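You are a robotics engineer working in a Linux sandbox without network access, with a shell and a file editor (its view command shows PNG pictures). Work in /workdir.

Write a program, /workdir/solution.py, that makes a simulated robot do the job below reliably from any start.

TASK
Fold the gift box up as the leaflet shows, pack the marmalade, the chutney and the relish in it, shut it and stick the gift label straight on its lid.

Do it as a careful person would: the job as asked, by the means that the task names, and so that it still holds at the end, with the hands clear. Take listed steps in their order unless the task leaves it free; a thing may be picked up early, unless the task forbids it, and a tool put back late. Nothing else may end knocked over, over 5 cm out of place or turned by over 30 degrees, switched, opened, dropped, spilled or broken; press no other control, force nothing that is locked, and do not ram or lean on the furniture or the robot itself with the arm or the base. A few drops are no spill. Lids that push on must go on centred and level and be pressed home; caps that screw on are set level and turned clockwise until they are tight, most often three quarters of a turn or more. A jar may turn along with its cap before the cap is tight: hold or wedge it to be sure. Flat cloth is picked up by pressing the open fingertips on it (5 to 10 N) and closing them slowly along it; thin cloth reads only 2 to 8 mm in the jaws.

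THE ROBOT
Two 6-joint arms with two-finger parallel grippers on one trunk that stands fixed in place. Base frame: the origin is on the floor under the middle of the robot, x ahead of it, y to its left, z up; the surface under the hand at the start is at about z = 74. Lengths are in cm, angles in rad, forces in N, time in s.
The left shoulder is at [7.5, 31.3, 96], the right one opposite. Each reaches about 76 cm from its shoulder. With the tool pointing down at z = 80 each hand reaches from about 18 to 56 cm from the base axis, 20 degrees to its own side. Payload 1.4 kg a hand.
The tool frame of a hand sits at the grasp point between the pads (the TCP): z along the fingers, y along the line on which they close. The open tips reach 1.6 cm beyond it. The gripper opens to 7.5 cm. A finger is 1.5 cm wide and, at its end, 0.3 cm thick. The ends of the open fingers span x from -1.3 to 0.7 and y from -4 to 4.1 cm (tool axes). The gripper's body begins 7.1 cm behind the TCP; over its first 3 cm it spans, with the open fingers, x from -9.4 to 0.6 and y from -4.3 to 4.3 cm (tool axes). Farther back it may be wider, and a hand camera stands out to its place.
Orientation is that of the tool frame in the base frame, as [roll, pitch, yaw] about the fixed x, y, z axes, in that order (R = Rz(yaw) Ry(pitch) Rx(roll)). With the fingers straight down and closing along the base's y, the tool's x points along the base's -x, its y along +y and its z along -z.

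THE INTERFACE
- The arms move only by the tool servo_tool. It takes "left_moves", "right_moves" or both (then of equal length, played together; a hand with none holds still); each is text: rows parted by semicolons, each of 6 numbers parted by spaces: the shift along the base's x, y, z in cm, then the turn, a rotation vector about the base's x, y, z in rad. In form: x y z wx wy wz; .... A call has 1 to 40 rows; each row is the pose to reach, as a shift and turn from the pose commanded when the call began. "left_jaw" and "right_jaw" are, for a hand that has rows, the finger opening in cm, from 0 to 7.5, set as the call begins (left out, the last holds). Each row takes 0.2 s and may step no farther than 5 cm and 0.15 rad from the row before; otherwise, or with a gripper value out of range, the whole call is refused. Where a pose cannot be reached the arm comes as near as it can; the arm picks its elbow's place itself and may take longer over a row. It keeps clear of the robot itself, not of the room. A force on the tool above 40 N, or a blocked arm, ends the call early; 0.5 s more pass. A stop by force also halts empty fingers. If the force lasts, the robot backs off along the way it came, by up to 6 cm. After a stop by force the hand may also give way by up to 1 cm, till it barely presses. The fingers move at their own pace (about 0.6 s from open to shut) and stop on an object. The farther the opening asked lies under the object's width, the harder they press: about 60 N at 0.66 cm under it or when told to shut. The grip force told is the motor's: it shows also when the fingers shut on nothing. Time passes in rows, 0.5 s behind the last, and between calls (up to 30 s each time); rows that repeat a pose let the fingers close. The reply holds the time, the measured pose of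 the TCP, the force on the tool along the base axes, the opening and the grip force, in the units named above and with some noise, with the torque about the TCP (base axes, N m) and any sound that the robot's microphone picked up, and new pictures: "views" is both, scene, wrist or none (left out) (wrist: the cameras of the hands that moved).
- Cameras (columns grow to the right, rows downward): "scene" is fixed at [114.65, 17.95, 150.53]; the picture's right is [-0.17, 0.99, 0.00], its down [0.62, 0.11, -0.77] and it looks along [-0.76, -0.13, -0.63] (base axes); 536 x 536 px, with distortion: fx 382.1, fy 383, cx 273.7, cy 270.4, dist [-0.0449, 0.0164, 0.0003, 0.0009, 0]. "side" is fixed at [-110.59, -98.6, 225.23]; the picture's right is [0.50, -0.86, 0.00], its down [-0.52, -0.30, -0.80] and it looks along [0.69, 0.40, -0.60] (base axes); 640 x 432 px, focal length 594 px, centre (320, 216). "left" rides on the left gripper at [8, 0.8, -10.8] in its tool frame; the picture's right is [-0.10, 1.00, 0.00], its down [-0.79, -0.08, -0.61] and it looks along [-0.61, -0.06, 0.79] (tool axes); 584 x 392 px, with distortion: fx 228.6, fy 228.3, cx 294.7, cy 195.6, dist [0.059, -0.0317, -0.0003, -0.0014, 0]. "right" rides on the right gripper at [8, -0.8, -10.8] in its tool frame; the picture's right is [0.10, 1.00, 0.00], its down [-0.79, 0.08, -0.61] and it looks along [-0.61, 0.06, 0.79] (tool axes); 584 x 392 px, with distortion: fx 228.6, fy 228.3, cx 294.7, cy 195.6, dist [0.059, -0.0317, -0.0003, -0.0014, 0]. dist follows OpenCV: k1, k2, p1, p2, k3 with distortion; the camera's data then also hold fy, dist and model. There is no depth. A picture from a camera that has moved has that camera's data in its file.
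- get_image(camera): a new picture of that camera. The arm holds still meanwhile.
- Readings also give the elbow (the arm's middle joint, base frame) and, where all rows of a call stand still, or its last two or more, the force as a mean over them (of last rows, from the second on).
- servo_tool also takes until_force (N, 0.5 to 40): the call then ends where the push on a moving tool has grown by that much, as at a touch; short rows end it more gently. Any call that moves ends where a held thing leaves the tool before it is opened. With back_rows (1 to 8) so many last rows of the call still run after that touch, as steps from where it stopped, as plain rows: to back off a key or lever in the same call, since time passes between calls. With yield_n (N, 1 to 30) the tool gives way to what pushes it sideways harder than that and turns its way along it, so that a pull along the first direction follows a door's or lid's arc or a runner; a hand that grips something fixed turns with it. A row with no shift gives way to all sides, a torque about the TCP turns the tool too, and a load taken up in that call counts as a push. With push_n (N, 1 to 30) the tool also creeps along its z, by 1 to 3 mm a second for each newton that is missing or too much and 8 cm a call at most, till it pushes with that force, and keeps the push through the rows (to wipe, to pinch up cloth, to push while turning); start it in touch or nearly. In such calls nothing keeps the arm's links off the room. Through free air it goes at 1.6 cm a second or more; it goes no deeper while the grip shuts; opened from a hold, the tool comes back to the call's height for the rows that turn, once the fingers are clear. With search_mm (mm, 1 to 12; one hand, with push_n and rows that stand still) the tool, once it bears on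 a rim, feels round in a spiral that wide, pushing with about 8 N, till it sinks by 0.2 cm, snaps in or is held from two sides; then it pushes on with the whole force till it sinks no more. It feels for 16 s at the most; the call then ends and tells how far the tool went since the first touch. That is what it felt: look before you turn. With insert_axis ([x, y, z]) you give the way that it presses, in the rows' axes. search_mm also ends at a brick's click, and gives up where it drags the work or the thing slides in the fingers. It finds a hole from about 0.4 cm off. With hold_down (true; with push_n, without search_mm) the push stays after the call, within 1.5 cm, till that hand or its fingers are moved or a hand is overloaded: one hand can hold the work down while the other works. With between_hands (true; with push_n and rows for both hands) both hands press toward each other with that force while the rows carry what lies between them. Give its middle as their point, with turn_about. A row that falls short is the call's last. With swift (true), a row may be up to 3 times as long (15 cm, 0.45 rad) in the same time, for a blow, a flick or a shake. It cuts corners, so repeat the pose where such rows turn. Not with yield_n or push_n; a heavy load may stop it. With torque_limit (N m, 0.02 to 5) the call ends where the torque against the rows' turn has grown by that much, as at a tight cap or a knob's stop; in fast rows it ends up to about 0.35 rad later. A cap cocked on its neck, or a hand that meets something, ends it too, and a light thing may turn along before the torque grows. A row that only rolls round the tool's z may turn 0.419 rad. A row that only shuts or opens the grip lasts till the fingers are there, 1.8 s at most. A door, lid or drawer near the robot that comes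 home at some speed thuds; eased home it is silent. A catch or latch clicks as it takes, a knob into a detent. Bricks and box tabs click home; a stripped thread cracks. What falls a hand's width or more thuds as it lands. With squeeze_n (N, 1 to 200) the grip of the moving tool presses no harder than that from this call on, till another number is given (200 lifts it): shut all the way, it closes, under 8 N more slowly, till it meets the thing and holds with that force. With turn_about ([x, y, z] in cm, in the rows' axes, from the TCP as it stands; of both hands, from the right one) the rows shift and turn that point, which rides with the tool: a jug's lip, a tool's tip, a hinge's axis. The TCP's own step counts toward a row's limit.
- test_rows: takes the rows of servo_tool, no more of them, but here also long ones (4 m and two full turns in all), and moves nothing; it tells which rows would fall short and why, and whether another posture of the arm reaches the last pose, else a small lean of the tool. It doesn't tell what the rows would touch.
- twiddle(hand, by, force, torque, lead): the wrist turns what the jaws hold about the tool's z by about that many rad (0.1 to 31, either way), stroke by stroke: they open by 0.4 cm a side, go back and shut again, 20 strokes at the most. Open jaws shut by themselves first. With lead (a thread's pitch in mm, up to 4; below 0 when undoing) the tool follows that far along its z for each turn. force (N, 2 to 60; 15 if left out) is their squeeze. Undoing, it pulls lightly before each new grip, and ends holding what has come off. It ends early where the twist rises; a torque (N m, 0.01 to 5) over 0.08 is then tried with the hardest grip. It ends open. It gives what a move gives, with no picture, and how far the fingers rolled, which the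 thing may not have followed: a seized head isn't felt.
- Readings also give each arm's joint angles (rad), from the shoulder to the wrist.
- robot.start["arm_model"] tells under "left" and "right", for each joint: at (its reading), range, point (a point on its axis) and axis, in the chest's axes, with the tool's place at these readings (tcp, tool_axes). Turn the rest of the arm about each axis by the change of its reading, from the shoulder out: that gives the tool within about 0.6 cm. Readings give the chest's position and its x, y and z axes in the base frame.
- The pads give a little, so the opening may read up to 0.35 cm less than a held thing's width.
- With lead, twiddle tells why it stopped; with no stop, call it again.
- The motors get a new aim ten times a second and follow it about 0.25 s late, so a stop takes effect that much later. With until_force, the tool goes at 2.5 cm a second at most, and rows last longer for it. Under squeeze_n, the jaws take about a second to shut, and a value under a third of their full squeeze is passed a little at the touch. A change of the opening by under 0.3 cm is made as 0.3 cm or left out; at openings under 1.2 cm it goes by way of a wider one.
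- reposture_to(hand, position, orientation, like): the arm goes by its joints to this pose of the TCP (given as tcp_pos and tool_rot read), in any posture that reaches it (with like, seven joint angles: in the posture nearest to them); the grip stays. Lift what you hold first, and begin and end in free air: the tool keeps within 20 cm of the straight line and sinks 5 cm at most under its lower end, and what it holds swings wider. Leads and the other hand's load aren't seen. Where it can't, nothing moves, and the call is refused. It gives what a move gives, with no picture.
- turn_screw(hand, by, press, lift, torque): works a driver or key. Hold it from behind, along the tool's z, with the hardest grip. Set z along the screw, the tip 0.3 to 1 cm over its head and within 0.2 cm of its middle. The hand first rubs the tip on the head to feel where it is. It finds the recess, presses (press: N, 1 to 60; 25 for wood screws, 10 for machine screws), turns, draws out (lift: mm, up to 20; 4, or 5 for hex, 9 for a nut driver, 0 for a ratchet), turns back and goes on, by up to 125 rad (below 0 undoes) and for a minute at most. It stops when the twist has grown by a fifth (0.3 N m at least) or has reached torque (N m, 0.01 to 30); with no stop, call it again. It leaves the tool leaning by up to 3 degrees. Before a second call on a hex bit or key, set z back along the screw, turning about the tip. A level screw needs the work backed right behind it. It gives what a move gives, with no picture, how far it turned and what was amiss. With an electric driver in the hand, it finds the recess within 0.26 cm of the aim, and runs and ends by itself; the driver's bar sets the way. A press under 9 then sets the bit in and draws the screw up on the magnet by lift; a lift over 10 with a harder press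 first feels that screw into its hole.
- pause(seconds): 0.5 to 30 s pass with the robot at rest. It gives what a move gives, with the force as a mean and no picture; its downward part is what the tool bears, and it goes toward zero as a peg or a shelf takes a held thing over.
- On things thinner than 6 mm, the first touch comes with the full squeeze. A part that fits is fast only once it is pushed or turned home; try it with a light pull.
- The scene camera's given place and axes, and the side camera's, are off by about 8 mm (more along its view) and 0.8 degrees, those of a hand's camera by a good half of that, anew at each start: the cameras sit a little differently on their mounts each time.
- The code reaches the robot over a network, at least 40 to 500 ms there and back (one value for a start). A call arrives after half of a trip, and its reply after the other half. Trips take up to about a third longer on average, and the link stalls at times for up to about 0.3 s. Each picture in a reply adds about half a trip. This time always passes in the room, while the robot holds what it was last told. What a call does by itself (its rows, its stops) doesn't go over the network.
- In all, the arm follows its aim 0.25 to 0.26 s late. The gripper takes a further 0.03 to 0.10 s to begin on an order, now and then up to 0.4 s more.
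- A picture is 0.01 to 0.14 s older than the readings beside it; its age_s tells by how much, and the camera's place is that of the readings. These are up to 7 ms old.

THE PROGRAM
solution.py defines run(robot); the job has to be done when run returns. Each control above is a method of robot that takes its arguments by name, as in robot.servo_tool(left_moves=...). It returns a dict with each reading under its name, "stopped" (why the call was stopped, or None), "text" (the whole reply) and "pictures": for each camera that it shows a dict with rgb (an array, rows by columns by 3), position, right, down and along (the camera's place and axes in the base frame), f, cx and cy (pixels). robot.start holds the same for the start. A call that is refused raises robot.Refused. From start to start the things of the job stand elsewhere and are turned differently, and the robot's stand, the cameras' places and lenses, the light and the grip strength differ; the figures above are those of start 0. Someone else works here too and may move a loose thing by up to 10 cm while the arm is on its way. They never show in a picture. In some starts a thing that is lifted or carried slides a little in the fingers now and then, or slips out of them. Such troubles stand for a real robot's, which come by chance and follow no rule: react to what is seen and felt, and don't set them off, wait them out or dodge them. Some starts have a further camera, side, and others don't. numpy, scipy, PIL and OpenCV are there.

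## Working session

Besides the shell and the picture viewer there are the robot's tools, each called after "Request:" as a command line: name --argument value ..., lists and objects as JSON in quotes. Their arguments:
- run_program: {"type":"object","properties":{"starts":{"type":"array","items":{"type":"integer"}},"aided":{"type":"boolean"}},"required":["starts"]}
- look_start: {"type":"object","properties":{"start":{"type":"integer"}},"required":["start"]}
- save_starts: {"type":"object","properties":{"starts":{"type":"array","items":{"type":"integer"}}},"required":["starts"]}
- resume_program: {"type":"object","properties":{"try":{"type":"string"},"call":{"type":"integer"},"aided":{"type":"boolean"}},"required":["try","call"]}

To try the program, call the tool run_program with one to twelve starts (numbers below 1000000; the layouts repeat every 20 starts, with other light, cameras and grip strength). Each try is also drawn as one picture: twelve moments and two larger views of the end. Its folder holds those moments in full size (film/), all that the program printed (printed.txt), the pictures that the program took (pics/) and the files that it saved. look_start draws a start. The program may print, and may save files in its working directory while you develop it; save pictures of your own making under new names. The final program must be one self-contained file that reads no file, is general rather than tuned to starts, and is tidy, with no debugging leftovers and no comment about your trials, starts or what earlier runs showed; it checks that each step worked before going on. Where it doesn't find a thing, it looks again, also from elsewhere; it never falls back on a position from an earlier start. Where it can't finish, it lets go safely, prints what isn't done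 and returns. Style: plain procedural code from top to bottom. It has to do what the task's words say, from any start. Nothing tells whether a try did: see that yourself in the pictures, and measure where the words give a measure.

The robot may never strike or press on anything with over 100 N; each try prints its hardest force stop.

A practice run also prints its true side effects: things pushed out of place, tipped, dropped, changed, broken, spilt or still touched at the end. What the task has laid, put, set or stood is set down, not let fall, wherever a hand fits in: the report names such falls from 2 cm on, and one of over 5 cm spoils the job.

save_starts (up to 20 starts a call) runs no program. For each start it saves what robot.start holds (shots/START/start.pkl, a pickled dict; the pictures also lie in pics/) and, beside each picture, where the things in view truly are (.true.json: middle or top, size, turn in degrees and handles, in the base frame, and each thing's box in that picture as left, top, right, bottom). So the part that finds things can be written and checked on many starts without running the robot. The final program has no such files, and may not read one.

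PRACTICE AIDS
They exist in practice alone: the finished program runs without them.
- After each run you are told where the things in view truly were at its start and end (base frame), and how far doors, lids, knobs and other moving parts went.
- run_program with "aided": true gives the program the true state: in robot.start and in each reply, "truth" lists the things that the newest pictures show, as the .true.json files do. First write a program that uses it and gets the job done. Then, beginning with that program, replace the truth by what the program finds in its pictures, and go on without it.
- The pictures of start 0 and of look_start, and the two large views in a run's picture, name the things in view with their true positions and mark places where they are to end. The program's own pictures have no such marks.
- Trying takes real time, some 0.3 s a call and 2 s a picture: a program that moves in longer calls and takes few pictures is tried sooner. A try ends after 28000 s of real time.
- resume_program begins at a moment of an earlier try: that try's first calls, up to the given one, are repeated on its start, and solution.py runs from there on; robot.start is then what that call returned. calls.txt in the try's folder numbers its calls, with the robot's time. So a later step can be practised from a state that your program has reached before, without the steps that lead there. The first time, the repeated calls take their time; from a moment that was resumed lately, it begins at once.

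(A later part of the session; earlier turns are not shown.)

```bash
cd /workdir && sed -n 1,230p src/g_fold.py
```

```text
# ---------------------------------------------------------------- ways to fold

def attitudes():
    """Tool axes spread evenly from pointing down to pointing level."""
    k = np.arange(170) + 0.5
    tilt, toward = np.arccos(1 - k / 170), k * np.pi * (3 - 5 ** 0.5)
    return (turn(EZ, toward[:, None]) @ turn(EY, tilt[:, None]) @ turn(EZ, np.arange(0, 360, 15) * DEG - toward[:, None]) @ DOWN).reshape(-1, 3, 3)


ATTITUDES = attitudes()
STEEP = ATTITUDES[ATTITUDES[:, 2, 2] < -0.72][::5]
NAIL = np.array([0, 0, 1.35])
ON_BASE = [(x, y) for x in (-3.5, 0, 3.5) for y in (1, 4.5, 8)]
ON_FLAP = [(x, y) for x in (-4.5, -2, 1, 4) for y in (14.5, 15.7)]


def presses(hand, spots, scenes, force, level=CARD):
    """Poses in which the shut fingers press on spots of level card and are clear of everything in all scenes, and their room."""
    spots, axes = np.repeat([[x, y, level + 0.3] for x, y in spots], len(STEEP), 0), np.tile(STEEP, (len(spots), 1, 1))
    poses = placed(axes, apply(S['box'], spots), NAIL)
    spare = slack_of_reachable(hand, Step(poses, 0, -force * EZ, touch=lying()), alone=True)
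    spots, poses, spare = (part[spare > -0.3] for part in (spots, poses, spare))
    middles, now = body(hand, ik(hand, poses)[0], 0), panel_frames()
    for changes in scenes:
        moved = {name: frame for name, frame in panel_frames(changes).items() if not np.allclose(frame, now[name])}
        if 'box' in changes:
            step = Step(placed(poses[:, :3, :3], apply(changes['box'], spots), NAIL), 0, -force * EZ, TIP, changes, lying())
            spare = np.minimum(spare, slack_of_reachable(hand, step, spare > -0.3, True))
        elif moved:
            spare = np.minimum(spare, card_slack(middles, moved, ()))
    if not (spare > -0.3).any():
        raise Trouble('the %s hand has no room to hold the box' % hand)
    return Step(poses[spare > -0.3], 0, -force * EZ), spare[spare > -0.3]


def make_way(hand, steps):
    """Parks a hand if it stands in the way of the other hand's steps."""
    if min(arms_slack(bodies(other(hand), step), S[hand]['body']) for step in steps) < 1.5:
        park(hand)


def best_plans(hand, plans, costs, purpose):
    spare = rate(hand, plans)
    costs = tightness(spare).max(0) + tightness(spare).mean(0) + costs + 0.1 * S['retry'] * np.random.default_rng(S['retry']).random(len(plans))
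    chosen(hand, plans, spare, costs, purpose)
    if spare.min(0).max() < -0.4:
        raise Trouble('the %s hand has no room to %s' % (hand, purpose))
    return [(plans[k], costs[k]) for k in np.argsort(costs)[:12] if spare[:, k].min() >= -0.4]


def hold_for(hand, rated, spots):
    """Picks the plan for a hand and the place of the other hand that go together best, and holds the box down there."""
    holder, scenes = other(hand), [step.folds for step in rated[0][0] if step.folds]
    holds, spare = presses(holder, [(x, y * SIDE[holder]) for x, y in spots], scenes[::-1], 18)
    balls = bodies(holder, holds)
    stays = (np.abs(holds.pose - S[holder]['goal'].pose) < [0.05, 0.05, 0.05, 0.5]).all((1, 2)) & S[holder]['holding']
    room = np.array([np.min([arms_slack(balls, bodies(hand, step)) for step in steps[::-2]], 0) for steps, _ in rated])
    spin = np.array([np.max([abs(np.cross(apply(step.pose, step.point) - apply(holds.pose, TIP), step.force)[:, 2]) for step in steps], 0) for steps, _ in rated])
    costs = 0.03 * spin + 0.04 * np.linalg.norm(apply(holds.pose, TIP) - S['box'][:3, 3], axis=1) + tightness(spare) + 3 * tightness(room / 5) + 0.7 * holds.pose[:, 2, 2] - stays + 99 * (room < 0) + [[cost] for _, cost in rated]
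    plan, hold = np.unravel_index(costs.argmin(), costs.shape)
    say('hold', holder, min(spare[hold], room[plan, hold]), Step(holds.pose[hold]), rated[plan][0][1])
    if room[plan, hold] < 0:
        raise Trouble('the hands have no room side by side')
    if not stays[hold]:
        T = holds.pose[hold]
        if not S[hand]['laden']:
            make_way(hand, [Step(shift(height * EZ) @ T) for height in (0, 3)])
        travel(holder, shift(2 * EZ) @ T)
        move({holder: [Step(T), Step(T, force=holds.force)]}, pace=0.5)
        S[holder]['holding'] = True
    return rated[plan][0]


def note_box(T):
    """The jars in the box go along with it."""
    for name in filter(packed, JARS):
        S['blocks'][name] = jar_block(apply(T @ inv(S['box']), S['blocks'][name].pose[:3, 3]))
    S['box'] = T


def slide_box(target, force=7):
    """Slides the blank over the table under the fingertips of both hands."""
    start = S['box']
    scenes = [{'box': between(start, target, t)} for t in np.linspace(0.2, 1, 5)]
    ways = {}
    for hand, s in SIDE.items():
        spots = [(x, s * y) for x in (-3.5, 0, 3.5) for y in ((7, 12, 15) if S['folds'][hand + ' outer'] < 5 else (6.5,))] + [(9, s * 12), (18, s * 12)] * (S['folds']['back'] + S['folds']['lid'] < 6)
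        holds, spare = presses(hand, spots, scenes, force, LABEL_SEAT[2] if S['folds']['lid'] > 80 else CARD)
        inmost = (s * apply(inv(start), bodies(hand, holds)[1])[..., 1] - RADII)[:, :-len(FOREARM)].min(1)
        T = holds.pose[np.argmin(tightness(spare) + tightness(inmost / 4) + 0.7 * holds.pose[:, 2, 2])]
        make_way(other(hand), [Step(T)])
        travel(hand, shift(2 * EZ) @ T)
        places = [apply(box @ inv(start) @ T, NAIL) for box in [start] + [scene['box'] for scene in scenes]]
        rub = [0.38 * force * (b - a) / (np.linalg.norm(b - a) + 0.05) for a, b in zip(places, places[1:])]
        ways[hand] = [Step(T), Step(T, force=-force * EZ)] + [Step(placed(T[:3, :3], p, NAIL), force=f - force * EZ) for p, f in zip(places, rub[:1] + rub)]
    move(ways, pace=0.6)
    for _ in range(2):
        move({hand: [S[hand]['goal']._replace(force=S[hand]['goal'].force + lag(hand) * [1.3, 1.3, 0])] for hand in SIDE})
    for hand in SIDE: probe(hand, "slide")
    note_box(target)
    move({hand: [Step(way[-1].pose), Step(shift(2.5 * EZ) @ way[-1].pose)] for hand, way in ways.items()}, rest=0)


def across(frame, tilt, lean, flip):
    """Tool axes that close across a crease: tilted in the sense of the fold, and leaning along the crease."""
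    return frame[:3, :3] @ folded(tilt) @ turn(EX, lean * DEG) @ turn(EZ, flip * np.pi / 2) @ DOWN


def pad_end(lean, flip, half):
    """The lowest point of a pad; half is its distance from the jaws' middle toward the panel's free edge."""
    return np.array([0.6 * np.sign(lean * flip), -flip * half, 1.6])


def pinch_up(hand, name, places):
    """Starts a fold in a panel that lies on the table: one fingertip slides up to the edge, the other stands behind the crease, and the hand tips over."""
    frame, rest, length = crease(name), S['folds'][name] * DEG, panel_length(name)
    span = length * np.cos(rest)
    jaw, tilt = min(7.5, span + 1), 37 - S['folds'][name]
    touch = lying(0.8)

    def plan(place, lean, flip):
        heel, toe = pad_end(lean, flip, -jaw / 2), pad_end(lean, flip, jaw / 2)

        def step(point, out, height, tilt, down=0, push=0):
            return Step(placed(across(frame, tilt, lean, flip), apply(frame, [out, place, height - CARD / 2]), point), jaw, frame[:3, :3] @ [-push, 0, -down], point, None, touch)
        behind = span - 0.3 - jaw
        return [step(toe, span + 0.9, 2 + length * np.sin(rest), -7), step(toe, span + 0.7, 0, -6), step(toe, span + 0.7, 0, -6, 2), step(toe, span - 0.3, 0, -6, 2, 3.3),
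                step(heel, behind, CARD, -2.5, 15), step(heel, behind, 0.4, tilt / 2, 18), step(heel, behind, 0.4, tilt, 18), step(heel, behind, 1, tilt), step(heel, behind, 4.4, tilt / 2)]
    choices = [(place, lean, flip) for place in places for lean in range(-30, 31, 6) for flip in (1, -1)]
    steps = best_plans(hand, [plan(*choice) for choice in choices], [0.01 * abs(lean) for _, lean, _ in choices], 'pinch the ' + name)[0][0]
    make_way(other(hand), steps)
    travel(hand, steps[0].pose, jaw)
    move({hand: steps[1:4]}, pace=0.3)
    toe, heel = steps[3].point, steps[4].point
    log('toe', apply(inv(frame) @ where(hand), toe) - [span, 0, -.14])
    stand = placed(steps[4].pose[:3, :3], [*apply(where(hand), toe)[:2], TABLE], toe)
    move({hand: [Step(stand, jaw, -2.5 * EZ, toe), Step(stand, jaw, -18 * EZ, (5 * heel + toe) / 6)]}, pace=0.3)
    set_jaw(hand, span - 0.6, 1, squeeze_n=10)
    heel = heel * [1, opening(hand) / jaw, 1]
    foot = np.minimum(apply(where(hand), heel), [np.inf, np.inf, TABLE + 0.4])
    move({hand: [step._replace(pose=placed(step.pose[:3, :3], foot, heel), jaw=span - 0.6, point=heel) for step in steps[5:7]]}, rest=0)
    log('gaps %.2f %.2f foot %.2f' % (2 * abs(heel[1]), opening(hand), apply(inv(frame), foot)[0]))
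    set_jaw(hand, 7.5, squeeze_n=200)
    move({hand: [step._replace(jaw=7.5) for step in steps[7:]]}, pace=1.5, spin=0.08, rest=0)
    note_fold(name, S['folds'][name] + tilt)


def scoop(name, stance, jaw, tilt, angle, push=1, out=0, up=0):
    """The step in which the outer finger of the open hand bears on a panel's edge or, once the panel leans away, on its back."""
    place, lean, flip = stance
    frame, length = crease(name), panel_length(name)
    depth = np.interp(angle, [55, 85, 120], [np.clip(length * np.sin(S['folds'][name] * DEG) - 0.45, 0.3, 1.8), 2.4, 1.8])
    tip = folded(angle) @ [length, place, -CARD / 2] - depth * folded(max(angle, 90 + tilt)) @ EX + folded(tilt) @ [out, 0, up]
    force = push * frame[:3, :3] @ folded(angle) @ [-np.interp(angle - tilt, [25, 65], [2.5, 0]), 0, resistance(name, angle) / np.hypot(*tip[::2])]
    point = pad_end(lean, flip, jaw / 2)
    return Step(placed(across(frame, tilt, lean, flip), apply(frame, tip), point), jaw, force, point, {name: angle}, lying() + (name,))


def scoop_to(name, stance, jaw, first, last, end):
    rest = S['folds'][name]
    return ([scoop(name, stance, jaw, first, rest, 0, out, up) for out, up in [(0.9, 2.5), (0.9, 0), (0.1, 0)]]
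            + [scoop(name, stance, jaw, np.interp(angle, [60, 90], [first, last]), angle) for angle in np.linspace(rest, end, int((end - rest) / 14) + 2)])


def stances(places, most=33):
    return [(place, lean, flip) for place in places for lean in np.linspace(-most, most, 7) for flip in (1, -1)]


def sweep_over(hand, name, places, end):
    """Folds a panel whose edge is off the table far over, and lets it come back gently."""
    rest = rest_after(name, end)

    def plan(stance, first, last):
        back = [scoop(name, stance, 3.5, last, rest + part * (end - rest), part) for part in (0.75, 0.5, 0.25)]
        return scoop_to(name, stance, 3.5, first, last, end) + back + [scoop(name, stance, 3.5, last, rest, 0, 1, up) for up in (0, 5)]
    choices = [(stance, first, last) for stance in stances(places) for first, last in [(-8, 0), (-14, -14)]]
    steps = hold_for(hand, best_plans(hand, [plan(*choice) for choice in choices], [0.004 * abs(stance[1]) for stance, _, _ in choices], 'fold the ' + name), ON_BASE)
    travel(hand, steps[0].pose, 3.5)
    low = [step for step in steps[1:-5] if step.folds[name] < max(65, S['folds'][name] + 1)]
    move({hand: low}, pace=0.4)
    follow(hand, steps[1 + len(low):-5] + steps[-6:-5], pace=0.5); show(hand)
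    move({hand: steps[-5:]}, rest=0)
    note_fold(name, end)


def take_up(hand, name, places, carry, spots=None):
    """Raises a panel whose edge is off the table till the fingers can grip it, and carries it through a list of folds."""
    upright = panel_frames({name: 90})[name]

    def plan(stance, first):
        grip = scoop(name, stance, 4.5, 0, 90, 0, 2.1)

        def carried(folds, jaw=0, back=0):
            T = panel_frames(folds)[name] @ inv(upright) @ grip.pose @ shift([0, 0, -back])
            return Step(T, jaw, carrying_force(folds, name, T[:3, 3]) * (jaw == 0), ZERO, folds, grip.touch)
        return (scoop_to(name, stance, 4.5, first, 0, 90) + [scoop(name, stance, 1.5, 0, 90)] + [carried(folds) for folds in [{name: 90}] + carry]
                + [carried(carry[-1], 3.5), carried(carry[-1], 3.5, 3.5)])
    choices = [(stance, first) for stance in stances(places) for first in (-15, -8, -1)]
    rated = best_plans(hand, [plan(*choice) for choice in choices], [0.004 * abs(stance[1]) + 0.01 * abs(first + 10) for stance, first in choices], 'raise the ' + name)
    split = -len(carry) - 2
    steps = hold_for(hand, [(steps[:split] if spots else steps, cost) for steps, cost in rated], ON_BASE)
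    steps = next(whole for whole, _ in rated if whole[0] is steps[0])
    travel(hand, steps[0].pose, steps[0].jaw)
    play(hand, steps[1:split], pace=0.4)
    set_jaw(hand, 0, 1); probe(hand, 'grip')
    S['worn'][name] = 30
    S[hand]['laden'] = True
    if spots:
        hold_for(hand, [(steps[split - 1:], 0)], spots)
    move({hand: steps[split:-2]}); show(hand)
    S[hand]['laden'] = False
    set_jaw(hand, 3.5, 1)
    S['folds'].update(carry[-1])
    move({hand: steps[-2:]}, rest=0)


def carrying_force(folds, held, point):
    """The push at a point of the held panel that keeps the first of the folds against its crease, with a little pull away from the crease."""
    name = next(iter(folds))
    frame, torque = crease(name, folds), resistance(name, folds[name])
    if name != held:
        point, torque = crease(held, folds)[:3, 3], torque - resistance(held, folds[held], 90)
    arm = apply(inv(frame), point) * [1, 0, 1]
    return frame[:3, :3] @ (np.cross(-EY, arm) * torque / (arm @ arm) + unit(arm))


def attitude_chain(spares):
    """The cheapest smooth chain of attitudes through stations; each of spares gives the room at its station for the attitudes wanted."""
    turns = np.zeros((len(ATTITUDES), 1))
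    chains, costs, least = np.zeros((1, 0), int), np.zeros(1), np.full(1, 9.0)
```

```bash
cd /workdir && sed -n 231,430p src/g_fold.py; cat src/h_pack.py
```

```text
    for spare_at in spares:
        spare = spare_at(turns.min(1) < 0.5)
        total = costs + np.where(turns < 0.5, 2 * turns ** 2, 1e9)
        kept = np.argsort(total.min(1) + tightness(spare))[:np.clip((spare > -1).sum(), 1, 300)]
        before = total.argmin(1)[kept]
        chains, costs, least = np.c_[chains[before], kept], total[kept, before] + tightness(spare[kept]), np.minimum(least[before], spare[kept])
        turns = np.arccos(np.clip((ATTITUDES.reshape(-1, 9) @ ATTITUDES[kept].reshape(-1, 9).T - 1) / 2, -1, 1))
    best = np.argmin(costs + len(spares) * tightness(least))
    return least[best], ATTITUDES[chains[best]]


def push_plan(hand, name, end, point, alone=True):
    """The start, the way there and the way back for a fingertip that folds an upright panel; it bears on its back at a point given on the flat blank."""
    rest, back = S['folds'][name], rest_after(name, end)
    angles, sense = np.linspace(rest, end, int(abs(end - rest) / 18) + 2), np.sign(end - rest)
    radius = (point - PANELS[name].hinge[:2]) @ PANELS[name].out[:2]
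    touched = min(PANELS, key=lambda panel: outside(PANELS[panel].corners, np.array(point)))

    def step(finger, R, angle, torque=0, gap=0):
        T = panel_frames({name: angle})[touched]
        reach = 0.3 + np.abs(T[:3, 2] @ R)[..., :2] @ [0.3, 0.15 * (finger == 0)]
        nail = NAIL + 2.65 * finger * EY
        at = apply(T, [*point, CARD / 2]) - np.multiply.outer(reach + gap + CARD / 2, sense * T[:3, 2])
        return Step(placed(R, at, nail), 5 * abs(finger), torque / radius * T[:3, 2], nail, {name: angle}, () if gap else (touched,))

    def room(finger, angle, gap, wanted):
        spare = slack_of_reachable(hand, step(finger, ATTITUDES, angle, gap=gap), wanted, alone)
        return np.minimum(np.minimum(spare, 4 * spare), slack_of_reachable(hand, step(finger, ATTITUDES, angle), spare > -0.25, alone))
    plans = []
    for finger in (0, 1, -1):
        plans.append(attitude_chain([partial(room, finger, angle, np.interp(angle, [50, 110], [1.5, 0.8])) for angle in angles]) + (finger,))
        if plans[-1][0] > 0.25:
            break
    spare, chain, finger = max(plans, key=lambda plan: plan[0])
    steps = [step(finger, R, angle, resistance(name, angle)) for R, angle in zip(chain, angles)]
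    say('push %d' % finger, hand, spare, steps[0], steps[len(steps) // 2], steps[-1])
    if spare < -0.4:
        raise Trouble('the %s hand has no room to fold the %s' % (hand, name))
    way = [(R, angle) for R, angle in zip(chain, angles) if sense * (angle - back) > -18][::-1]
    return (step(finger, chain[0], rest, gap=1.5), steps,
            [step(finger, R, angle, sense * max(sense * resistance(name, angle, end), 0)) for R, angle in way] + [step(finger, *way[-1], gap=0.8)])


def push_over(hand, name, end, point):
    start, forth, back = push_plan(hand, name, end, point)
    hold_for(hand, [(forth, 0)], ON_BASE + [(0, 13)])
    travel(hand, start.pose, start.jaw)
    move({hand: forth}, pace=0.6, rest=2)
    move({hand: back}, spin=0.06, rest=0)
    note_fold(name, end)


def raise_side(hand):
    """Slips a finger under the front edge of a side's inner wall and swings the whole side up, without bending it any further."""
    outer, inner, s = hand + ' outer', hand + ' inner', SIDE[hand]
    jaw, end = 5.5, 94

    def plan(tilt, yaw):
        R = S['box'][:3, :3] @ turn(EZ, -s * yaw * DEG) @ turn(EY, -tilt * DEG) @ turn(EZ, s * np.pi / 2) @ DOWN

        def step(angle, bend=0, ahead=0.6, up=0):
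            folds = {outer: angle, inner: S['folds'][inner] + bend}
            edge = apply(panel_frames(folds)[inner], [-5.15, s * np.interp(angle, [0, 60], [22, 21]), 0])
            point = np.array([0.6, -np.sign(R[2, 1]) * jaw / 2, 1.6 - np.interp(angle, [20, 60], [under / -R[2, 2], 2.4])])
            return Step(placed(R, edge + S['box'][:3, :3] @ [ahead, 0, up], point), jaw, ZERO, point, folds, (inner,))
        return ([step(start, 0, -2, 3), step(start, 0, -2), step(start)] + [step(angle, 16) for angle in np.linspace(start + 5, end, 7)]
                + [step(angle, 8) for angle in (70, 55)] + [step(38), step(36, 0, -3)])
    start, under = S['folds'][outer], min(apply(panel_frames()[inner], [0, s * 22, 0])[2] - TABLE - 0.35, 1.5)
    choices = [(tilt, yaw) for tilt in (42, 47, 52) for yaw in range(-24, 25, 8)]
    rated = best_plans(hand, [plan(*choice) for choice in choices], [0.01 * abs(yaw) - 0.02 * tilt for tilt, yaw in choices], 'raise its side')
    steps = hold_for(hand, rated, ON_BASE)
    travel(hand, steps[0].pose, jaw)
    for k in range(1, 10, 2):
        move({hand: steps[k:k + 2]}, pace=0.5)
    show(hand)
    move({hand: steps[11:]}, pace=0.5)
    note_fold(outer, end - 12)


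def wall_grip(name, stance, angle, jaw, out=0, down=0):
    """The step in which the fingers reach over a wall from its top."""
    place, lean, flip = stance
    frame, double = crease(name), name.endswith('outer')
    tip = apply(frame, folded(angle) @ [3.3 + out, place, 0.33 * double])
    return Step(placed(across(frame, angle - 90, lean, flip), tip, TIP), jaw, -down * EZ, TIP, {name: angle}, tuple(panel for panel in PANELS if panel.split()[0] == name.split()[0] and 'wing' not in panel))


def carry_box(hand, target):
    """Takes the box by the finished wall on the hand's side, slides it to a pose and keeps hold of it there."""
    start = S['box']

    def plan(stance):
        steps = [wall_grip(hand + ' outer', stance, 90, *part) for part in [(4, 5), (4, 0), (0, 0, 1.5)]]
        return steps + [steps[-1]._replace(pose=box @ inv(start) @ steps[-1].pose, folds={'box': box}) for box in (between(start, target, t) for t in (0.33, 0.67, 1))]
    choices = stances((-2, 0, 2), 42)
    steps = best_plans(hand, [plan(stance) for stance in choices], [0.005 * abs(stance[1]) for stance in choices], 'take the box')[0][0]
    make_way(other(hand), steps)
    travel(hand, steps[0].pose, steps[0].jaw)
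    move({hand: steps[1:2]})
    set_jaw(hand, 0, 1, squeeze_n=30)
    move({hand: steps[2:] + [steps[-1]._replace(force=-7 * EZ)]})
    note_box(target)


def ear_hold(hand):
    """Steps that lay a finger's back edge across the back ear of the hand's side and draw the back wall upright by it, till the other finger bears on the front ear."""
    ears, s = (hand + ' back ear', hand + ' front ear'), SIDE[hand]

    def plan(lean, swing):
        R = across(crease('front'), 0, s * lean, -s) @ turn(unit([1, 0, -1]), s * swing * DEG)
        jaw = 2.8 * np.cos(swing * DEG) - 1
        edge = np.array([-1.8, -s * (jaw / 2 + 0.3), 0.25])

        def step(part, down=0, ahead=0, inward=0, height=0):
            folds = {name: S['folds'][name] + part * (end - S['folds'][name]) for name, end in [('back', 92), (ears[0], 90)]}
            at = apply(panel_frames(folds)[ears[0]], [10.9, 13.6 * s, CARD / 2])
            return Step(placed(R, at + height * EZ, edge), jaw, S['box'][:3, :3] @ [-ahead, -s * inward, -down], edge, {**folds, 'front': 90, 'lid': min(S['folds']['lid'], -1)}, ears)
        return [step(0, height=2.5), step(0), step(0, 7)] + [step(part, 7, 1.5) for part in (0.2, 0.4, 0.6, 0.8, 1)] + [step(1, 8, 4.5), step(1, 14, 1, 1.5)]
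    choices = [(lean, swing) for lean in range(18, 43, 6) for swing in (0, 10, 20, 30)]
    return best_plans(hand, [plan(*choice) for choice in choices], [0.01 * (swing - lean) for lean, swing in choices], 'hold the walls up')[0][0]


def hold_walls_up(hand):
    """Sets the front and back walls upright and keeps them so with one hand."""
    helper, drawing = other(hand), ear_hold(hand)
    rest = S['folds']['front']
    plans = [[wall_grip('front', stance, *part) for part in [(rest, 4.5, 5), (rest, 4.5), (91, 0), (91, 3), (91, 3, 5)]] for stance in stances((3 * SIDE[hand], 4.5 * SIDE[hand]))]
    room = np.array([min(arms_slack(bodies(helper, steps[k]), bodies(hand, drawing[-1])) for k in (2, 4)) for steps in plans])
    steps = best_plans(helper, plans, 3 * tightness(room / 3), 'take the front wall')[0][0]
    make_way(hand, steps)
    travel(helper, steps[0].pose, steps[0].jaw)
    move({helper: steps[1:2]})
    set_jaw(helper, 0, 1, squeeze_n=30)
    move({helper: steps[2:3]})
    S['folds']['front'] = 90
    travel(hand, drawing[0].pose, drawing[0].jaw)
    move({hand: drawing[1:3]}, pace=0.4); probe(hand, 'landed')
    move({hand: drawing[3:]}, pace=0.4); probe(hand, 'drawn')
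    S['folds'].update({'back': 90, hand + ' back ear': 90})
    set_jaw(helper, 3, 1, squeeze_n=200)
    move({helper: steps[4:]}, rest=0)


def roll_over(hand):
    """Takes the half-raised side between the open fingers from outside, pushes it upright, turns its inner wall down and squeezes that home."""
    outer, top, inner = (hand + part for part in (' outer', ' top', ' inner'))
    frame, holder = crease(outer), other(hand)
    touch = (outer, top, inner, hand + ' front ear', hand + ' back ear')
    clear = apply(inv(frame) @ panel_frames()[inner], [0, 20.2 * SIDE[hand], -1.6]) + [3.1, 0, -3.1]

    def plan(first, last, lean, flip):
        def step(out, height, tilt, jaw, wall=0, rolled=0, push=0, down=0):
            point, place = np.array([0, -flip * max(jaw, 0.95) / 2, 1.6]), np.interp(height, [2, 4.5], [last, first])
            folds = {outer: wall, top: rolled / 2, inner: rolled / 2} if wall else None
            return Step(placed(across(frame, tilt, lean, flip), apply(frame, [out, place, height]), point), jaw, -push * frame[:3, 0] - down * EZ, point, folds, touch if wall else ())
        return [step(*clear[::2], -45, 4.4), step(5.5, 4.6, -45, 4.4, 70, 25, 1), step(2.8, 5, -45, 4.4, 82, 25, 1.5), step(0.9, 5.1, -42, 4.4, 90, 50, 3, 2), step(0.5, 5, -25, 4.4, 90, 85, 2.5, 2),
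                step(0.4, 4.6, -10, 4.4, 90, 110, 2, 3), step(0.4, 3.6, -4, 4.4, 90, 140, 1.5, 4), step(0.3, 2.2, 0, 4.4, 90, 150, 1, 3), step(0.14, 2.2, 0, 0, 90, 180, 0, 3),
                step(0.14, 1.8, 0, 1, 90, 180, -3, 7), step(1.2, 2.2, 0, 5, 90, 180), step(1.2, 9, 0, 5, 90, 180)]
    choices = [(first, last, lean, flip) for first, last in [(0, 0), (0, 1.5), (0, -1.5), (1, -1), (-1, 1)] for lean in range(-42, 43, 6) for flip in (1, -1)]
    rated = best_plans(hand, [plan(*choice) for choice in choices], [0.004 * abs(lean) + 0.03 * abs(first - last) for first, last, lean, _ in choices], 'roll its side over')
    steps = rated[0][0]
    travel(hand, steps[0].pose, steps[0].jaw)
    move({hand: steps[1:8]}, pace=0.4); show(hand)
    S['clicks'] = 0
    for _ in range(3):
        if not S['clicks']:
            move({hand: steps[8:9]}, rest=3)
            set_jaw(hand, 1, 1)
            move({hand: steps[9:10]}, pace=0.3); show(hand)
    move({hand: steps[10:]}, rest=0)
    S['folds'].update(steps[-1].folds)


def raise_back(hand):
    """Takes the lid's flap, and by it swings the lid and the back wall far over."""
    take_up(hand, 'tuck', SIDE[hand] * np.array([0, 3, 5.5]), [dict(back=a, tuck=b) for a, b in [(20, 70), (50, 45), (80, 20), (110, -10), (135, -40), (153, -60), (130, -35), (105, -15), (85, 0)]], ON_FLAP)
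    S['folds'].update(back=68, lid=8, tuck=-16)


def close_side(hand):
    """Rolls a half-raised side over the ears, while the other hand keeps the walls upright and the box in its place."""
    holder = other(hand)
    if locked(holder):
        carry_box(holder, S['box'])
    else:
        hold_walls_up(holder)
    if S['folds']['lid'] > -8:
        start, forth, back = push_plan(hand, 'lid', -50, (21.5, 0), False)
        travel(hand, start.pose, start.jaw)
        move({hand: forth}, pace=0.6)
        move({hand: back}, spin=0.06, rest=0)
        note_fold('lid', -50)
    survey([hand])
    check(min(S['folds']['front'], S['folds']['back']) > 83, 'the walls are not upright')
    roll_over(hand)


# ---------------------------------------------------------------- packing

JAR_RADIUS, JAR_HEIGHT, JAR_TOP = 2.2, 4.2, 78.8
JARS = ('marmalade', 'chutney', 'relish')


def jar_plans(top, lean, wide, rise):
    """Ways to reach down over a jar, one for each turn of the hand about it."""
    axes = [turn(EZ, yaw * DEG) @ turn(EY, -lean * DEG) @ DOWN for yaw in range(-180, 180, 10)]
    return [[Step(placed(R, top + height * EZ, [-0.2, 0, 0.5]), jaw) for height, jaw in [(rise, wide), (0.5, wide), (-1.5, wide)]] for R in axes]


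def pack_jar(hand, name, spot):
    """Takes a jar and stands it on a spot of the box's floor."""
    if S['robot']:
        top = S['blocks'][name].pose[:3, 3]
        point_camera(hand, top, top + [-2, 0, 22])
        S['blocks'][name] = jar_block(find_jar([look(hand)], name, top[:2], 12)[0][:3, 3])
    block = S['blocks'].pop(name)
    seat = apply(S['box'], [*spot, CARD + JAR_HEIGHT])
    options = []
    for lean in (0, 15, 25, 35, 45):
        try:
            (take, a), (put, b) = (best_plans(hand, jar_plans(*part), 0, 'pack the ' + name)[0] for part in [(block.pose[:3, 3], lean, 7.5, 4), (seat, lean, 5.2, 7)])
            options.append((a + b + 0.003 * lean, take, put))
        except Trouble:
            pass
    S['blocks'][name] = block
    if not options:
        raise Trouble('the %s hand has no room to pack the %s' % (hand, name))
    _, take, put = min(options, key=lambda option: option[0])
    make_way(other(hand), take + put)
    travel(hand, take[0].pose, 7.5)
    if S['robot']:
        seen, fit = find_jar([look(hand)], name, block.pose[:2, 3], 5); log('jar', seen[:2, 3] - block.pose[:2, 3], fit, block.pose[:2, 3] - TRUTH[name]['centre'][:2] if name in TRUTH else '')
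    S['blocks'][name] = block._replace(pose=shift(-99 * EZ) @ block.pose)
    move({hand: take[1:]})
    set_jaw(hand, 0, 1, squeeze_n=200); probe(hand, 'jar')
    check(abs(opening(hand) - 4.2) < 0.4, 'the %s is not in the hand' % name)
    S[hand].update(laden=True, load=ZERO)
    move({hand: [Step(shift(6 * EZ) @ take[-1].pose)]}, rest=0)
    travel(hand, put[0].pose)
    move({hand: [step._replace(jaw=0) for step in put[1:]] + [Step(put[-1].pose, 0, -2.5 * EZ)]}, pace=0.7); probe(hand, 'put')
    S[hand].update(laden=False, load=LOAD[0, :3])
    move({hand: [Step(put[-1].pose)]}, rest=0)
    set_jaw(hand, 5.2, 1)
    move({hand: put[1::-1]}, rest=0)
    S['blocks'][name] = jar_block(seat)
```

```bash
cd /workdir && cat src/i_shut.py src/j_label.py src/k_job.py
```

```text
# ---------------------------------------------------------------- shutting the lid

ON_LID = ('lid', 'tuck', 'left wing', 'right wing')
HALF_SHUT, TUCKED = 45, 74


def round_flap(name, stance, tilt, radius, jaw, end):
    """Steps in which one finger takes a flap of the lid round its crease, till the flap and the lid lie between the fingers."""
    place, lean, flip = stance
    frame, rest, nail = crease(name), S['folds'][name], NAIL + flip * (jaw / 2 + 0.15) * EY

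    def step(angle, gap=0, out=0):
        force = frame[:3, :3] @ folded(angle) @ EZ * resistance(name, angle) / radius
        return Step(placed(across(frame, tilt, lean, flip), apply(frame, folded(angle) @ [radius + out, place, -0.4 - gap]), nail), jaw, force, nail, {name: angle}, () if gap else ON_LID)
    return [step(rest, 2.5, 3), step(rest, 2)] + [step(angle) for angle in np.linspace(rest, end, 8)]


def lid_grip(name, stance, tilt, depth, jaw, angle):
    """The step in which the fingers reach over a flap's crease."""
    place, lean, flip = stance
    frame = crease(name)
    return Step(placed(across(frame, tilt, lean, flip), apply(frame, folded(tilt) @ [0, place, -depth]), TIP), jaw, ZERO, TIP, {name: angle}, ON_LID)


def with_lid(step, angle, **folds):
    """A step as it is when the hand has gone along with the lid."""
    folds = {**step.folds, **folds, 'lid': angle}
    return step._replace(pose=panel_frames(folds)['lid'] @ inv(panel_frames()['lid']) @ step.pose, folds=folds)


def against_grip(hand, steps, **options):
    """Takes a hand through steps while the other one, which grips the lid, takes up its push."""
    grip = S[other(hand)]['goal']
    move({hand: steps, other(hand): [grip._replace(force=-step.force, point=apply(inv(grip.pose) @ step.pose, step.point)) for step in steps]}, **options)


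def wing_plan(hand):
    """Steps to grip the lid past a flat wing, to fold the wing onto the lid, and to let go of it once the lid is half shut."""
    name, flat = hand + ' wing', {side + ' wing': 175 for side in SIDE}

    def plan(stance):
        grip, clamp = partial(lid_grip, name, stance, -90), lid_grip(name, stance, -90, 2.5, 0, 175)
        return ([grip(-7, 4.5, 0), grip(1.3, 4.5, 0)] + round_flap(name, stance, -90, 4, 6.5, 128) + [clamp]
                + [with_lid(step, HALF_SHUT, **flat) for step in (clamp, grip(2, 3.5, 175), grip(-3, 3.5, 175))])
    choices = [(-SIDE[hand] * place, SIDE[hand] * lean, flip) for place in (6.2, 7.2) for lean in range(-56, 57, 8) for flip in (1, -1)]
    steps = best_plans(hand, [plan(stance) for stance in choices], [0.004 * abs(stance[1]) for stance in choices], 'fold its wing')[0][0]
    return steps[:2], steps[2:-3], steps[-2:]


def shut_lid(hand):
    """Folds the wings flat onto the lid, lowers them into the box, and pinches the lid and its flap together to lead the flap in behind the front wall."""
    helper = other(hand)
    reach, fold, leave = (dict(zip(SIDE, parts)) for parts in zip(*map(wing_plan, SIDE)))
    make_way(helper, reach[hand])
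    travel(hand, reach[hand][0].pose, reach[hand][0].jaw)
    move({hand: reach[hand][1:]})
    set_jaw(hand, 0, 1, squeeze_n=40); probe(hand, 'lid')
    for side in (helper, hand):
        if side == hand:
            set_jaw(hand, reach[hand][0].jaw, 1)
            move({hand: reach[hand][:1]}, rest=0)
        travel(side, fold[side][0].pose, fold[side][0].jaw)
        against_grip(side, fold[side][1:-1], pace=0.5)
        against_grip(side, [fold[side][-1]._replace(jaw=6.5)], rest=0)
        set_jaw(side, 0, 1, squeeze_n=25); probe(side, 'clamp')
        S['folds'][side + ' wing'] = 175
    move({side: [with_lid(fold[side][-1], angle) for angle in np.linspace(S['folds']['lid'], HALF_SHUT, 6)] for side in SIDE})
    S['folds']['lid'] = HALF_SHUT
    move({hand: leave[hand]}, pace=0.5, rest=0, squeeze_n=200)
    S['folds'][hand + ' wing'] = 90
    survey([hand])
    tuck_in(hand, leave[helper])


def tuck_in(hand, leave):
    helper = other(hand)

    def plan(stance):
        grip, wings = partial(lid_grip, 'tuck', stance, -118), {side + ' wing': 90 for side in SIDE}
        return (round_flap('tuck', stance, -118, 3.8, 5.4, 118) + [with_lid(grip(3.3, 3.3, 128), angle, **wings) for angle in np.linspace(S['folds']['lid'], TUCKED, 4)]
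                + [with_lid(grip(depth, 4.5, 102), TUCKED, **wings) for depth in (2, -2.5)])
    choices = stances((-5, -2.5, 0, 2.5, 5))
    plans = [plan(stance) for stance in choices]
    room = np.array([min(arms_slack(bodies(hand, step), S[helper]['body']) for step in steps[:11:2]) for steps in plans])
    steps = best_plans(hand, plans, 3 * tightness(room / 3) + [0.005 * abs(lean) + 0.02 * abs(place) for place, lean, _ in choices], 'fold the flap')[0][0]
    travel(hand, steps[0].pose, steps[0].jaw)
    against_grip(hand, steps[1:10], pace=0.5); show(hand)
    follow(hand, steps[10:11] * 2); show(hand)
    move({helper: leave}, pace=0.5, rest=0, squeeze_n=200); show(hand)
    follow(hand, steps[10:14], pace=0.5); show(hand)
    move({hand: steps[14:]}, pace=0.5)
    S['folds'].update(steps[-1].folds)


# ---------------------------------------------------------------- the label
# The label's frame: in its middle, x toward the top of its lettering.

LABEL, LABEL_LEVEL = rectangle(-4.25, 4.25, 3), 81.5
LABEL_SEAT = np.array([0.15, -2.2, 6.62])
PEEL_EDGE = pose(turn(EZ, np.pi), [-1.5, 0, 0])


def label_grip(label, stance, jaw, out=0, up=0, back=0):
    """The step in which the fingers reach over the near end of a label."""
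    tilt, lean, flip = stance
    frame = label @ PEEL_EDGE
    tip = apply(frame, [out, 0, up] + (1.1 + back) * folded(tilt) @ EZ)
    return Step(placed(across(frame, tilt, lean, flip), tip, pad_end(lean, flip, 0)), jaw, touch=('lid',))


def take_label(hand):
    if S['robot']:
        label = S['blocks']['feeder'].pose
        point_camera(hand, label[:3, 3], label[:3, 3] + [-2, 0, 18])
        note_label(find_label([look(hand)], label)[0])

    def plan(stance):
        grip = partial(label_grip, S['blocks']['feeder'].pose, stance)
        return [grip(3.5, back=4), grip(3.5), grip(0, -0.5, 3), grip(0, -1.5, 8)]
    choices = [(tilt, lean, flip) for tilt in (-45, -53, -60, -68) for lean in (-20, -10, 0, 10, 20) for flip in (1, -1)]
    plans = [plan(stance) for stance in choices]
    steps = best_plans(hand, plans, [0.01 * tilt + 0.012 * abs(lean) for tilt, lean, _ in choices], 'take the label')[0][0]
    S['nip'] = next(stance for stance, plan in zip(choices, plans) if plan is steps)[1:]
    travel(hand, steps[0].pose, steps[0].jaw)
    move({hand: steps[1:2]}, pace=0.6); probe(hand, 'at')
    set_jaw(hand, 0, 1, squeeze_n=200); probe(hand, 'shut')
    S[hand]['laden'] = True
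    move({hand: steps[2:]}, pace=0.5)


def stick_label(hand):
    helper, seat = other(hand), S['box'] @ shift(LABEL_SEAT)

    def plan(tilt):
        grip, slopes = partial(label_grip, seat, (tilt, *S['nip'])), np.array([1, 1, 0.5, 0]) * (90 + tilt) * DEG
        return [grip(0, 5.75 * (np.cos(a) - 1), 5.75 * np.sin(a) + up) for a, up in zip(slopes, (3, 0, 0, 0))] + [grip(1, up=0.3), grip(1, up=0.3, out=4)]
    tilts = range(-80, -44, 7)
    steps = best_plans(hand, [plan(tilt) for tilt in tilts], [0.01 * tilt for tilt in tilts], 'lay the label')[0][0]
    holds, spare = presses(helper, [LABEL_SEAT[:2] + [0.8, 0]], [], 8, LABEL_SEAT[2])
    room = np.min([arms_slack(bodies(helper, holds), bodies(hand, step)) for step in steps[3:]], 0)
    T = holds.pose[np.argmin(tightness(spare) + 3 * tightness(room / 3) + 0.7 * holds.pose[:, 2, 2])]
    S[hand]['load'] = 6 * EZ
    travel(hand, steps[0].pose); label_now('above')
    if S['robot']:
        point_camera(helper, seat[:3, 3], seat[:3, 3] + [0, 6 * SIDE[helper], 24])
        S['tag'] = ('hover', where(hand), steps[0].pose, steps[3].pose, seat); look(helper); S['tag'] = None
    S[hand]['load'] = LOAD[0, :3]
    move({hand: steps[1:4]}, pace=0.4); label_now('laid')
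    travel(helper, shift(2 * EZ) @ T)
    move({helper: [Step(T), Step(T, force=holds.force)]}, pace=0.5)
    S[hand]['laden'] = False
    move({hand: steps[4:]}, pace=0.4)
    park(hand)
    for x in (2.8, 0, -2.8):
        for y in (-1.7, 1.7):
            at = shift(S['box'][:3, :3] @ [x - 0.8, y, 0]) @ T
            move({helper: [Step(shift(1.8 * EZ) @ place) for place in (S[helper]['goal'].pose, at)] + [Step(at), Step(at, force=holds.force)]}, pace=0.8)
    move({helper: [Step(at), Step(shift(4 * EZ) @ at)]}); label_now('done')
    S['stuck'] = True


# ---------------------------------------------------------------- finding room for each job

# What a hand does, with which further arguments, and where the box (x, y, degrees) stands well for the left hand to do it, and what that hand had best be able to do there next.
Job = namedtuple('Job', 'do hand args home then', defaults=(park,))
PLACES = np.mgrid[24:51:2, -24:25:3, -48:49:8].reshape(3, -1).T


def either(do, home, *args):
    return [Job(do, hand, args, home) for hand in SIDE]


def rehearse(caution, *actions):
    """Tells whether there is room for some actions, by going through them in thought."""
    real = dict(S)
    S.update(deepcopy({key: real[key] for key in ('left', 'right', 'folds', 'worn', 'blocks')}), robot=None, caution=caution)
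    try:
        for action in actions:
            action()
        return True
    except Trouble as trouble:
        real['why'] = str(trouble)
        return False
    finally:
        S.clear()
        S.update(real)


def actions(job):
    return partial(job.do, job.hand, *job.args), survey, partial(job.then, job.hand)


def box_room(poses):
    """How far the card is from the things about it, for a stack of poses of the box."""
    rims = [apply(frame, np.c_[corners, 0 * corners[:, 0]]) for name, frame in panel_frames({'box': np.eye(4)}).items() for corners in [edge_samples(PANELS[name].corners, 2.5, 0, 0)[0]]]
    points = apply(poses, np.concatenate(rims))
    return np.min([block_distance(block, points).min(-1) for name, block in [*S['blocks'].items(), (None, TRUNK[0])] if name not in JARS or not packed(name)], 0)


def relocate(hand, target):
    if locked(hand) and S['folds']['lid'] < 20:
        carry_box(hand, target)
    else:
        slide_box(target)


def find_place(jobs):
    """A way to move the box to where one of the jobs can be done."""
    here = np.array([*S['box'][:2, 3], heading(S['box']) / DEG])
    places, least = PLACES, min(1, box_room(S['box'][None])[0] - 0.2)
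    for part, room in [(1, 1.5), (0.5, least), (0.25, least), (0.75, least), (0.1, least)]:
        x, y, yaw = (here + part * (places - here)).T
        places = places[box_room(pose(turn(EZ, yaw * DEG), np.c_[x, y, 0 * x + TABLE])) > room]

    def distance(place):
        return np.linalg.norm((places - place) * [1.2, 0.5, 0.25], axis=1)
    hands = sorted(SIDE, key=locked, reverse=True)[:max(1, sum(map(locked, SIDE)))]
    for caution, count in [(0.8, 20), (0.1, 60)] * bool(len(places)):
        costs = np.array([distance(np.multiply(job.home, [1, SIDE[job.hand], SIDE[job.hand]])) + 0.4 * distance(here) for job in jobs])
        for n in range(count):
            row, column = np.unravel_index(costs.argmin(), costs.shape)
            job, target = jobs[row], on_table(*places[column] * [1, 1, DEG])
            costs[row] += 20 * np.exp(-distance(places[column]) / 2)
            if rehearse(caution, partial(note_box, target), survey, *actions(job)):
                for hand in hands:
                    if rehearse(0, partial(relocate, hand, target)):
                        note('move %s c%.1f n%d' % (places[column], caution, n))
                        return partial(relocate, hand, target)


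def next_action(jobs):
    """One of the jobs, or else a move of the box to where one can be done."""
    for job in jobs:
        if rehearse(0, *actions(job)):
            note('%s %s %s' % (job.do.__name__, job.hand[0], short(job.args[0]) if job.args else ''))
            return job[:3], actions(job)[0]
    log('no room:', S['why'])
    if action := find_place(jobs):
        return jobs[0][:2], action
    if any(job.then != park for job in jobs):
        return next_action([job._replace(then=park) for job in jobs])
    raise Trouble('there is no room on the table to go on')


def work(jobs):
    """Takes one step toward getting a job done, and looks at the outcome."""
    key, action = next_action(jobs)
    S['retry'] = S['tries'][key] = S['tries'].get(key, -1) + 1
    check(S['retry'] < 4, 'a step has failed again and again')
    try:
        action()
    except Trouble as trouble:
        note('TROUBLE %s' % trouble)
        for hand in SIDE:
            S[hand].update(laden=False, load=LOAD[0, :3])
    survey()


# ---------------------------------------------------------------- the job

def wall_jobs():
    folds, jobs = S['folds'], []
    if folds['front'] < 9:
        jobs += either(pinch_up, (41, 2, 5), 'front', (-6, -3, 3, 6))
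    elif S['most']['front'] < 62:
        jobs += either(sweep_over, (42, 0, -5), 'front', (-6, -3, 3, 6), 148)
    if folds['back'] < 15 and folds['tuck'] < 9:
        jobs += either(pinch_up, (33, 0, 30), 'tuck', (-5.5, -3, 0, 3, 5.5))
    elif folds['back'] < 15:
        jobs += either(raise_back, (33, 0, 30))
    elif S['most']['back'] < 52:
        jobs += [Job(push_over, hand, ('back', 146, (11, 6 * s)), (38, 0, 15)) for hand, s in SIDE.items()]
    return jobs


def side_jobs():
    sides = [hand for hand in SIDE if not locked(hand)]
    ears = [Job(push_over, hand, (hand + part, 155, (x, 13.3 * SIDE[hand])), (40, 0, 0))
            for hand in sides for part, x in [(' front ear', -8.3), (' back ear', 8.3)] if S['most'][hand + part] < 72]
    raised = [Job(close_side, hand, (), (39, -6, 4) if len(sides) == 2 else (42, -4, -3)) for hand in sides if S['folds'][hand + ' outer'] > 24]
    return ears or raised or [Job(raise_side, hand, (), (40, -8, -3), close_side) for hand in sides]


def fold_box():
    while jobs := [Job(pinch_up, hand, (hand + ' inner', (-1, 0, 1)), (34, 0, 0)) for hand in SIDE if roll(hand) < 9 and S['folds']['back'] + S['folds']['front'] < 20]:
        work(jobs)
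    while jobs := wall_jobs() or side_jobs():
        work(jobs)


def pack_jars():
    for name, spot in zip(JARS, [(1, -5.1), (-0.4, 0), (1, 5.1)]):
        while not packed(name):
            work(either(pack_jar, (38, 3, 0), name, spot))


def press_lid(hand):
    start, forth, _ = push_plan(hand, 'lid', 91, (21.5, 0), False)
    travel(hand, start.pose, start.jaw)
    move({hand: forth + [forth[-1]._replace(force=-8 * EZ)]}, pace=0.5); show(hand)
    S['folds'].update({'lid': 91, 'tuck': 90})


def shut_box():
    while S['folds']['lid'] < 87:
        work(either(press_lid, (38, 0, 0)) if S['folds']['lid'] + S['folds']['tuck'] > 160 else either(shut_lid, (37, 0, 0)))


def move_label(hand):
    take_label(hand)
    stick_label(hand)


def label_box():
    while not S.get('stuck'):
        work(either(move_label, (40, 0, -20)))


def main():
    for step in (fold_box, pack_jars, shut_box, label_box):
        step()
```

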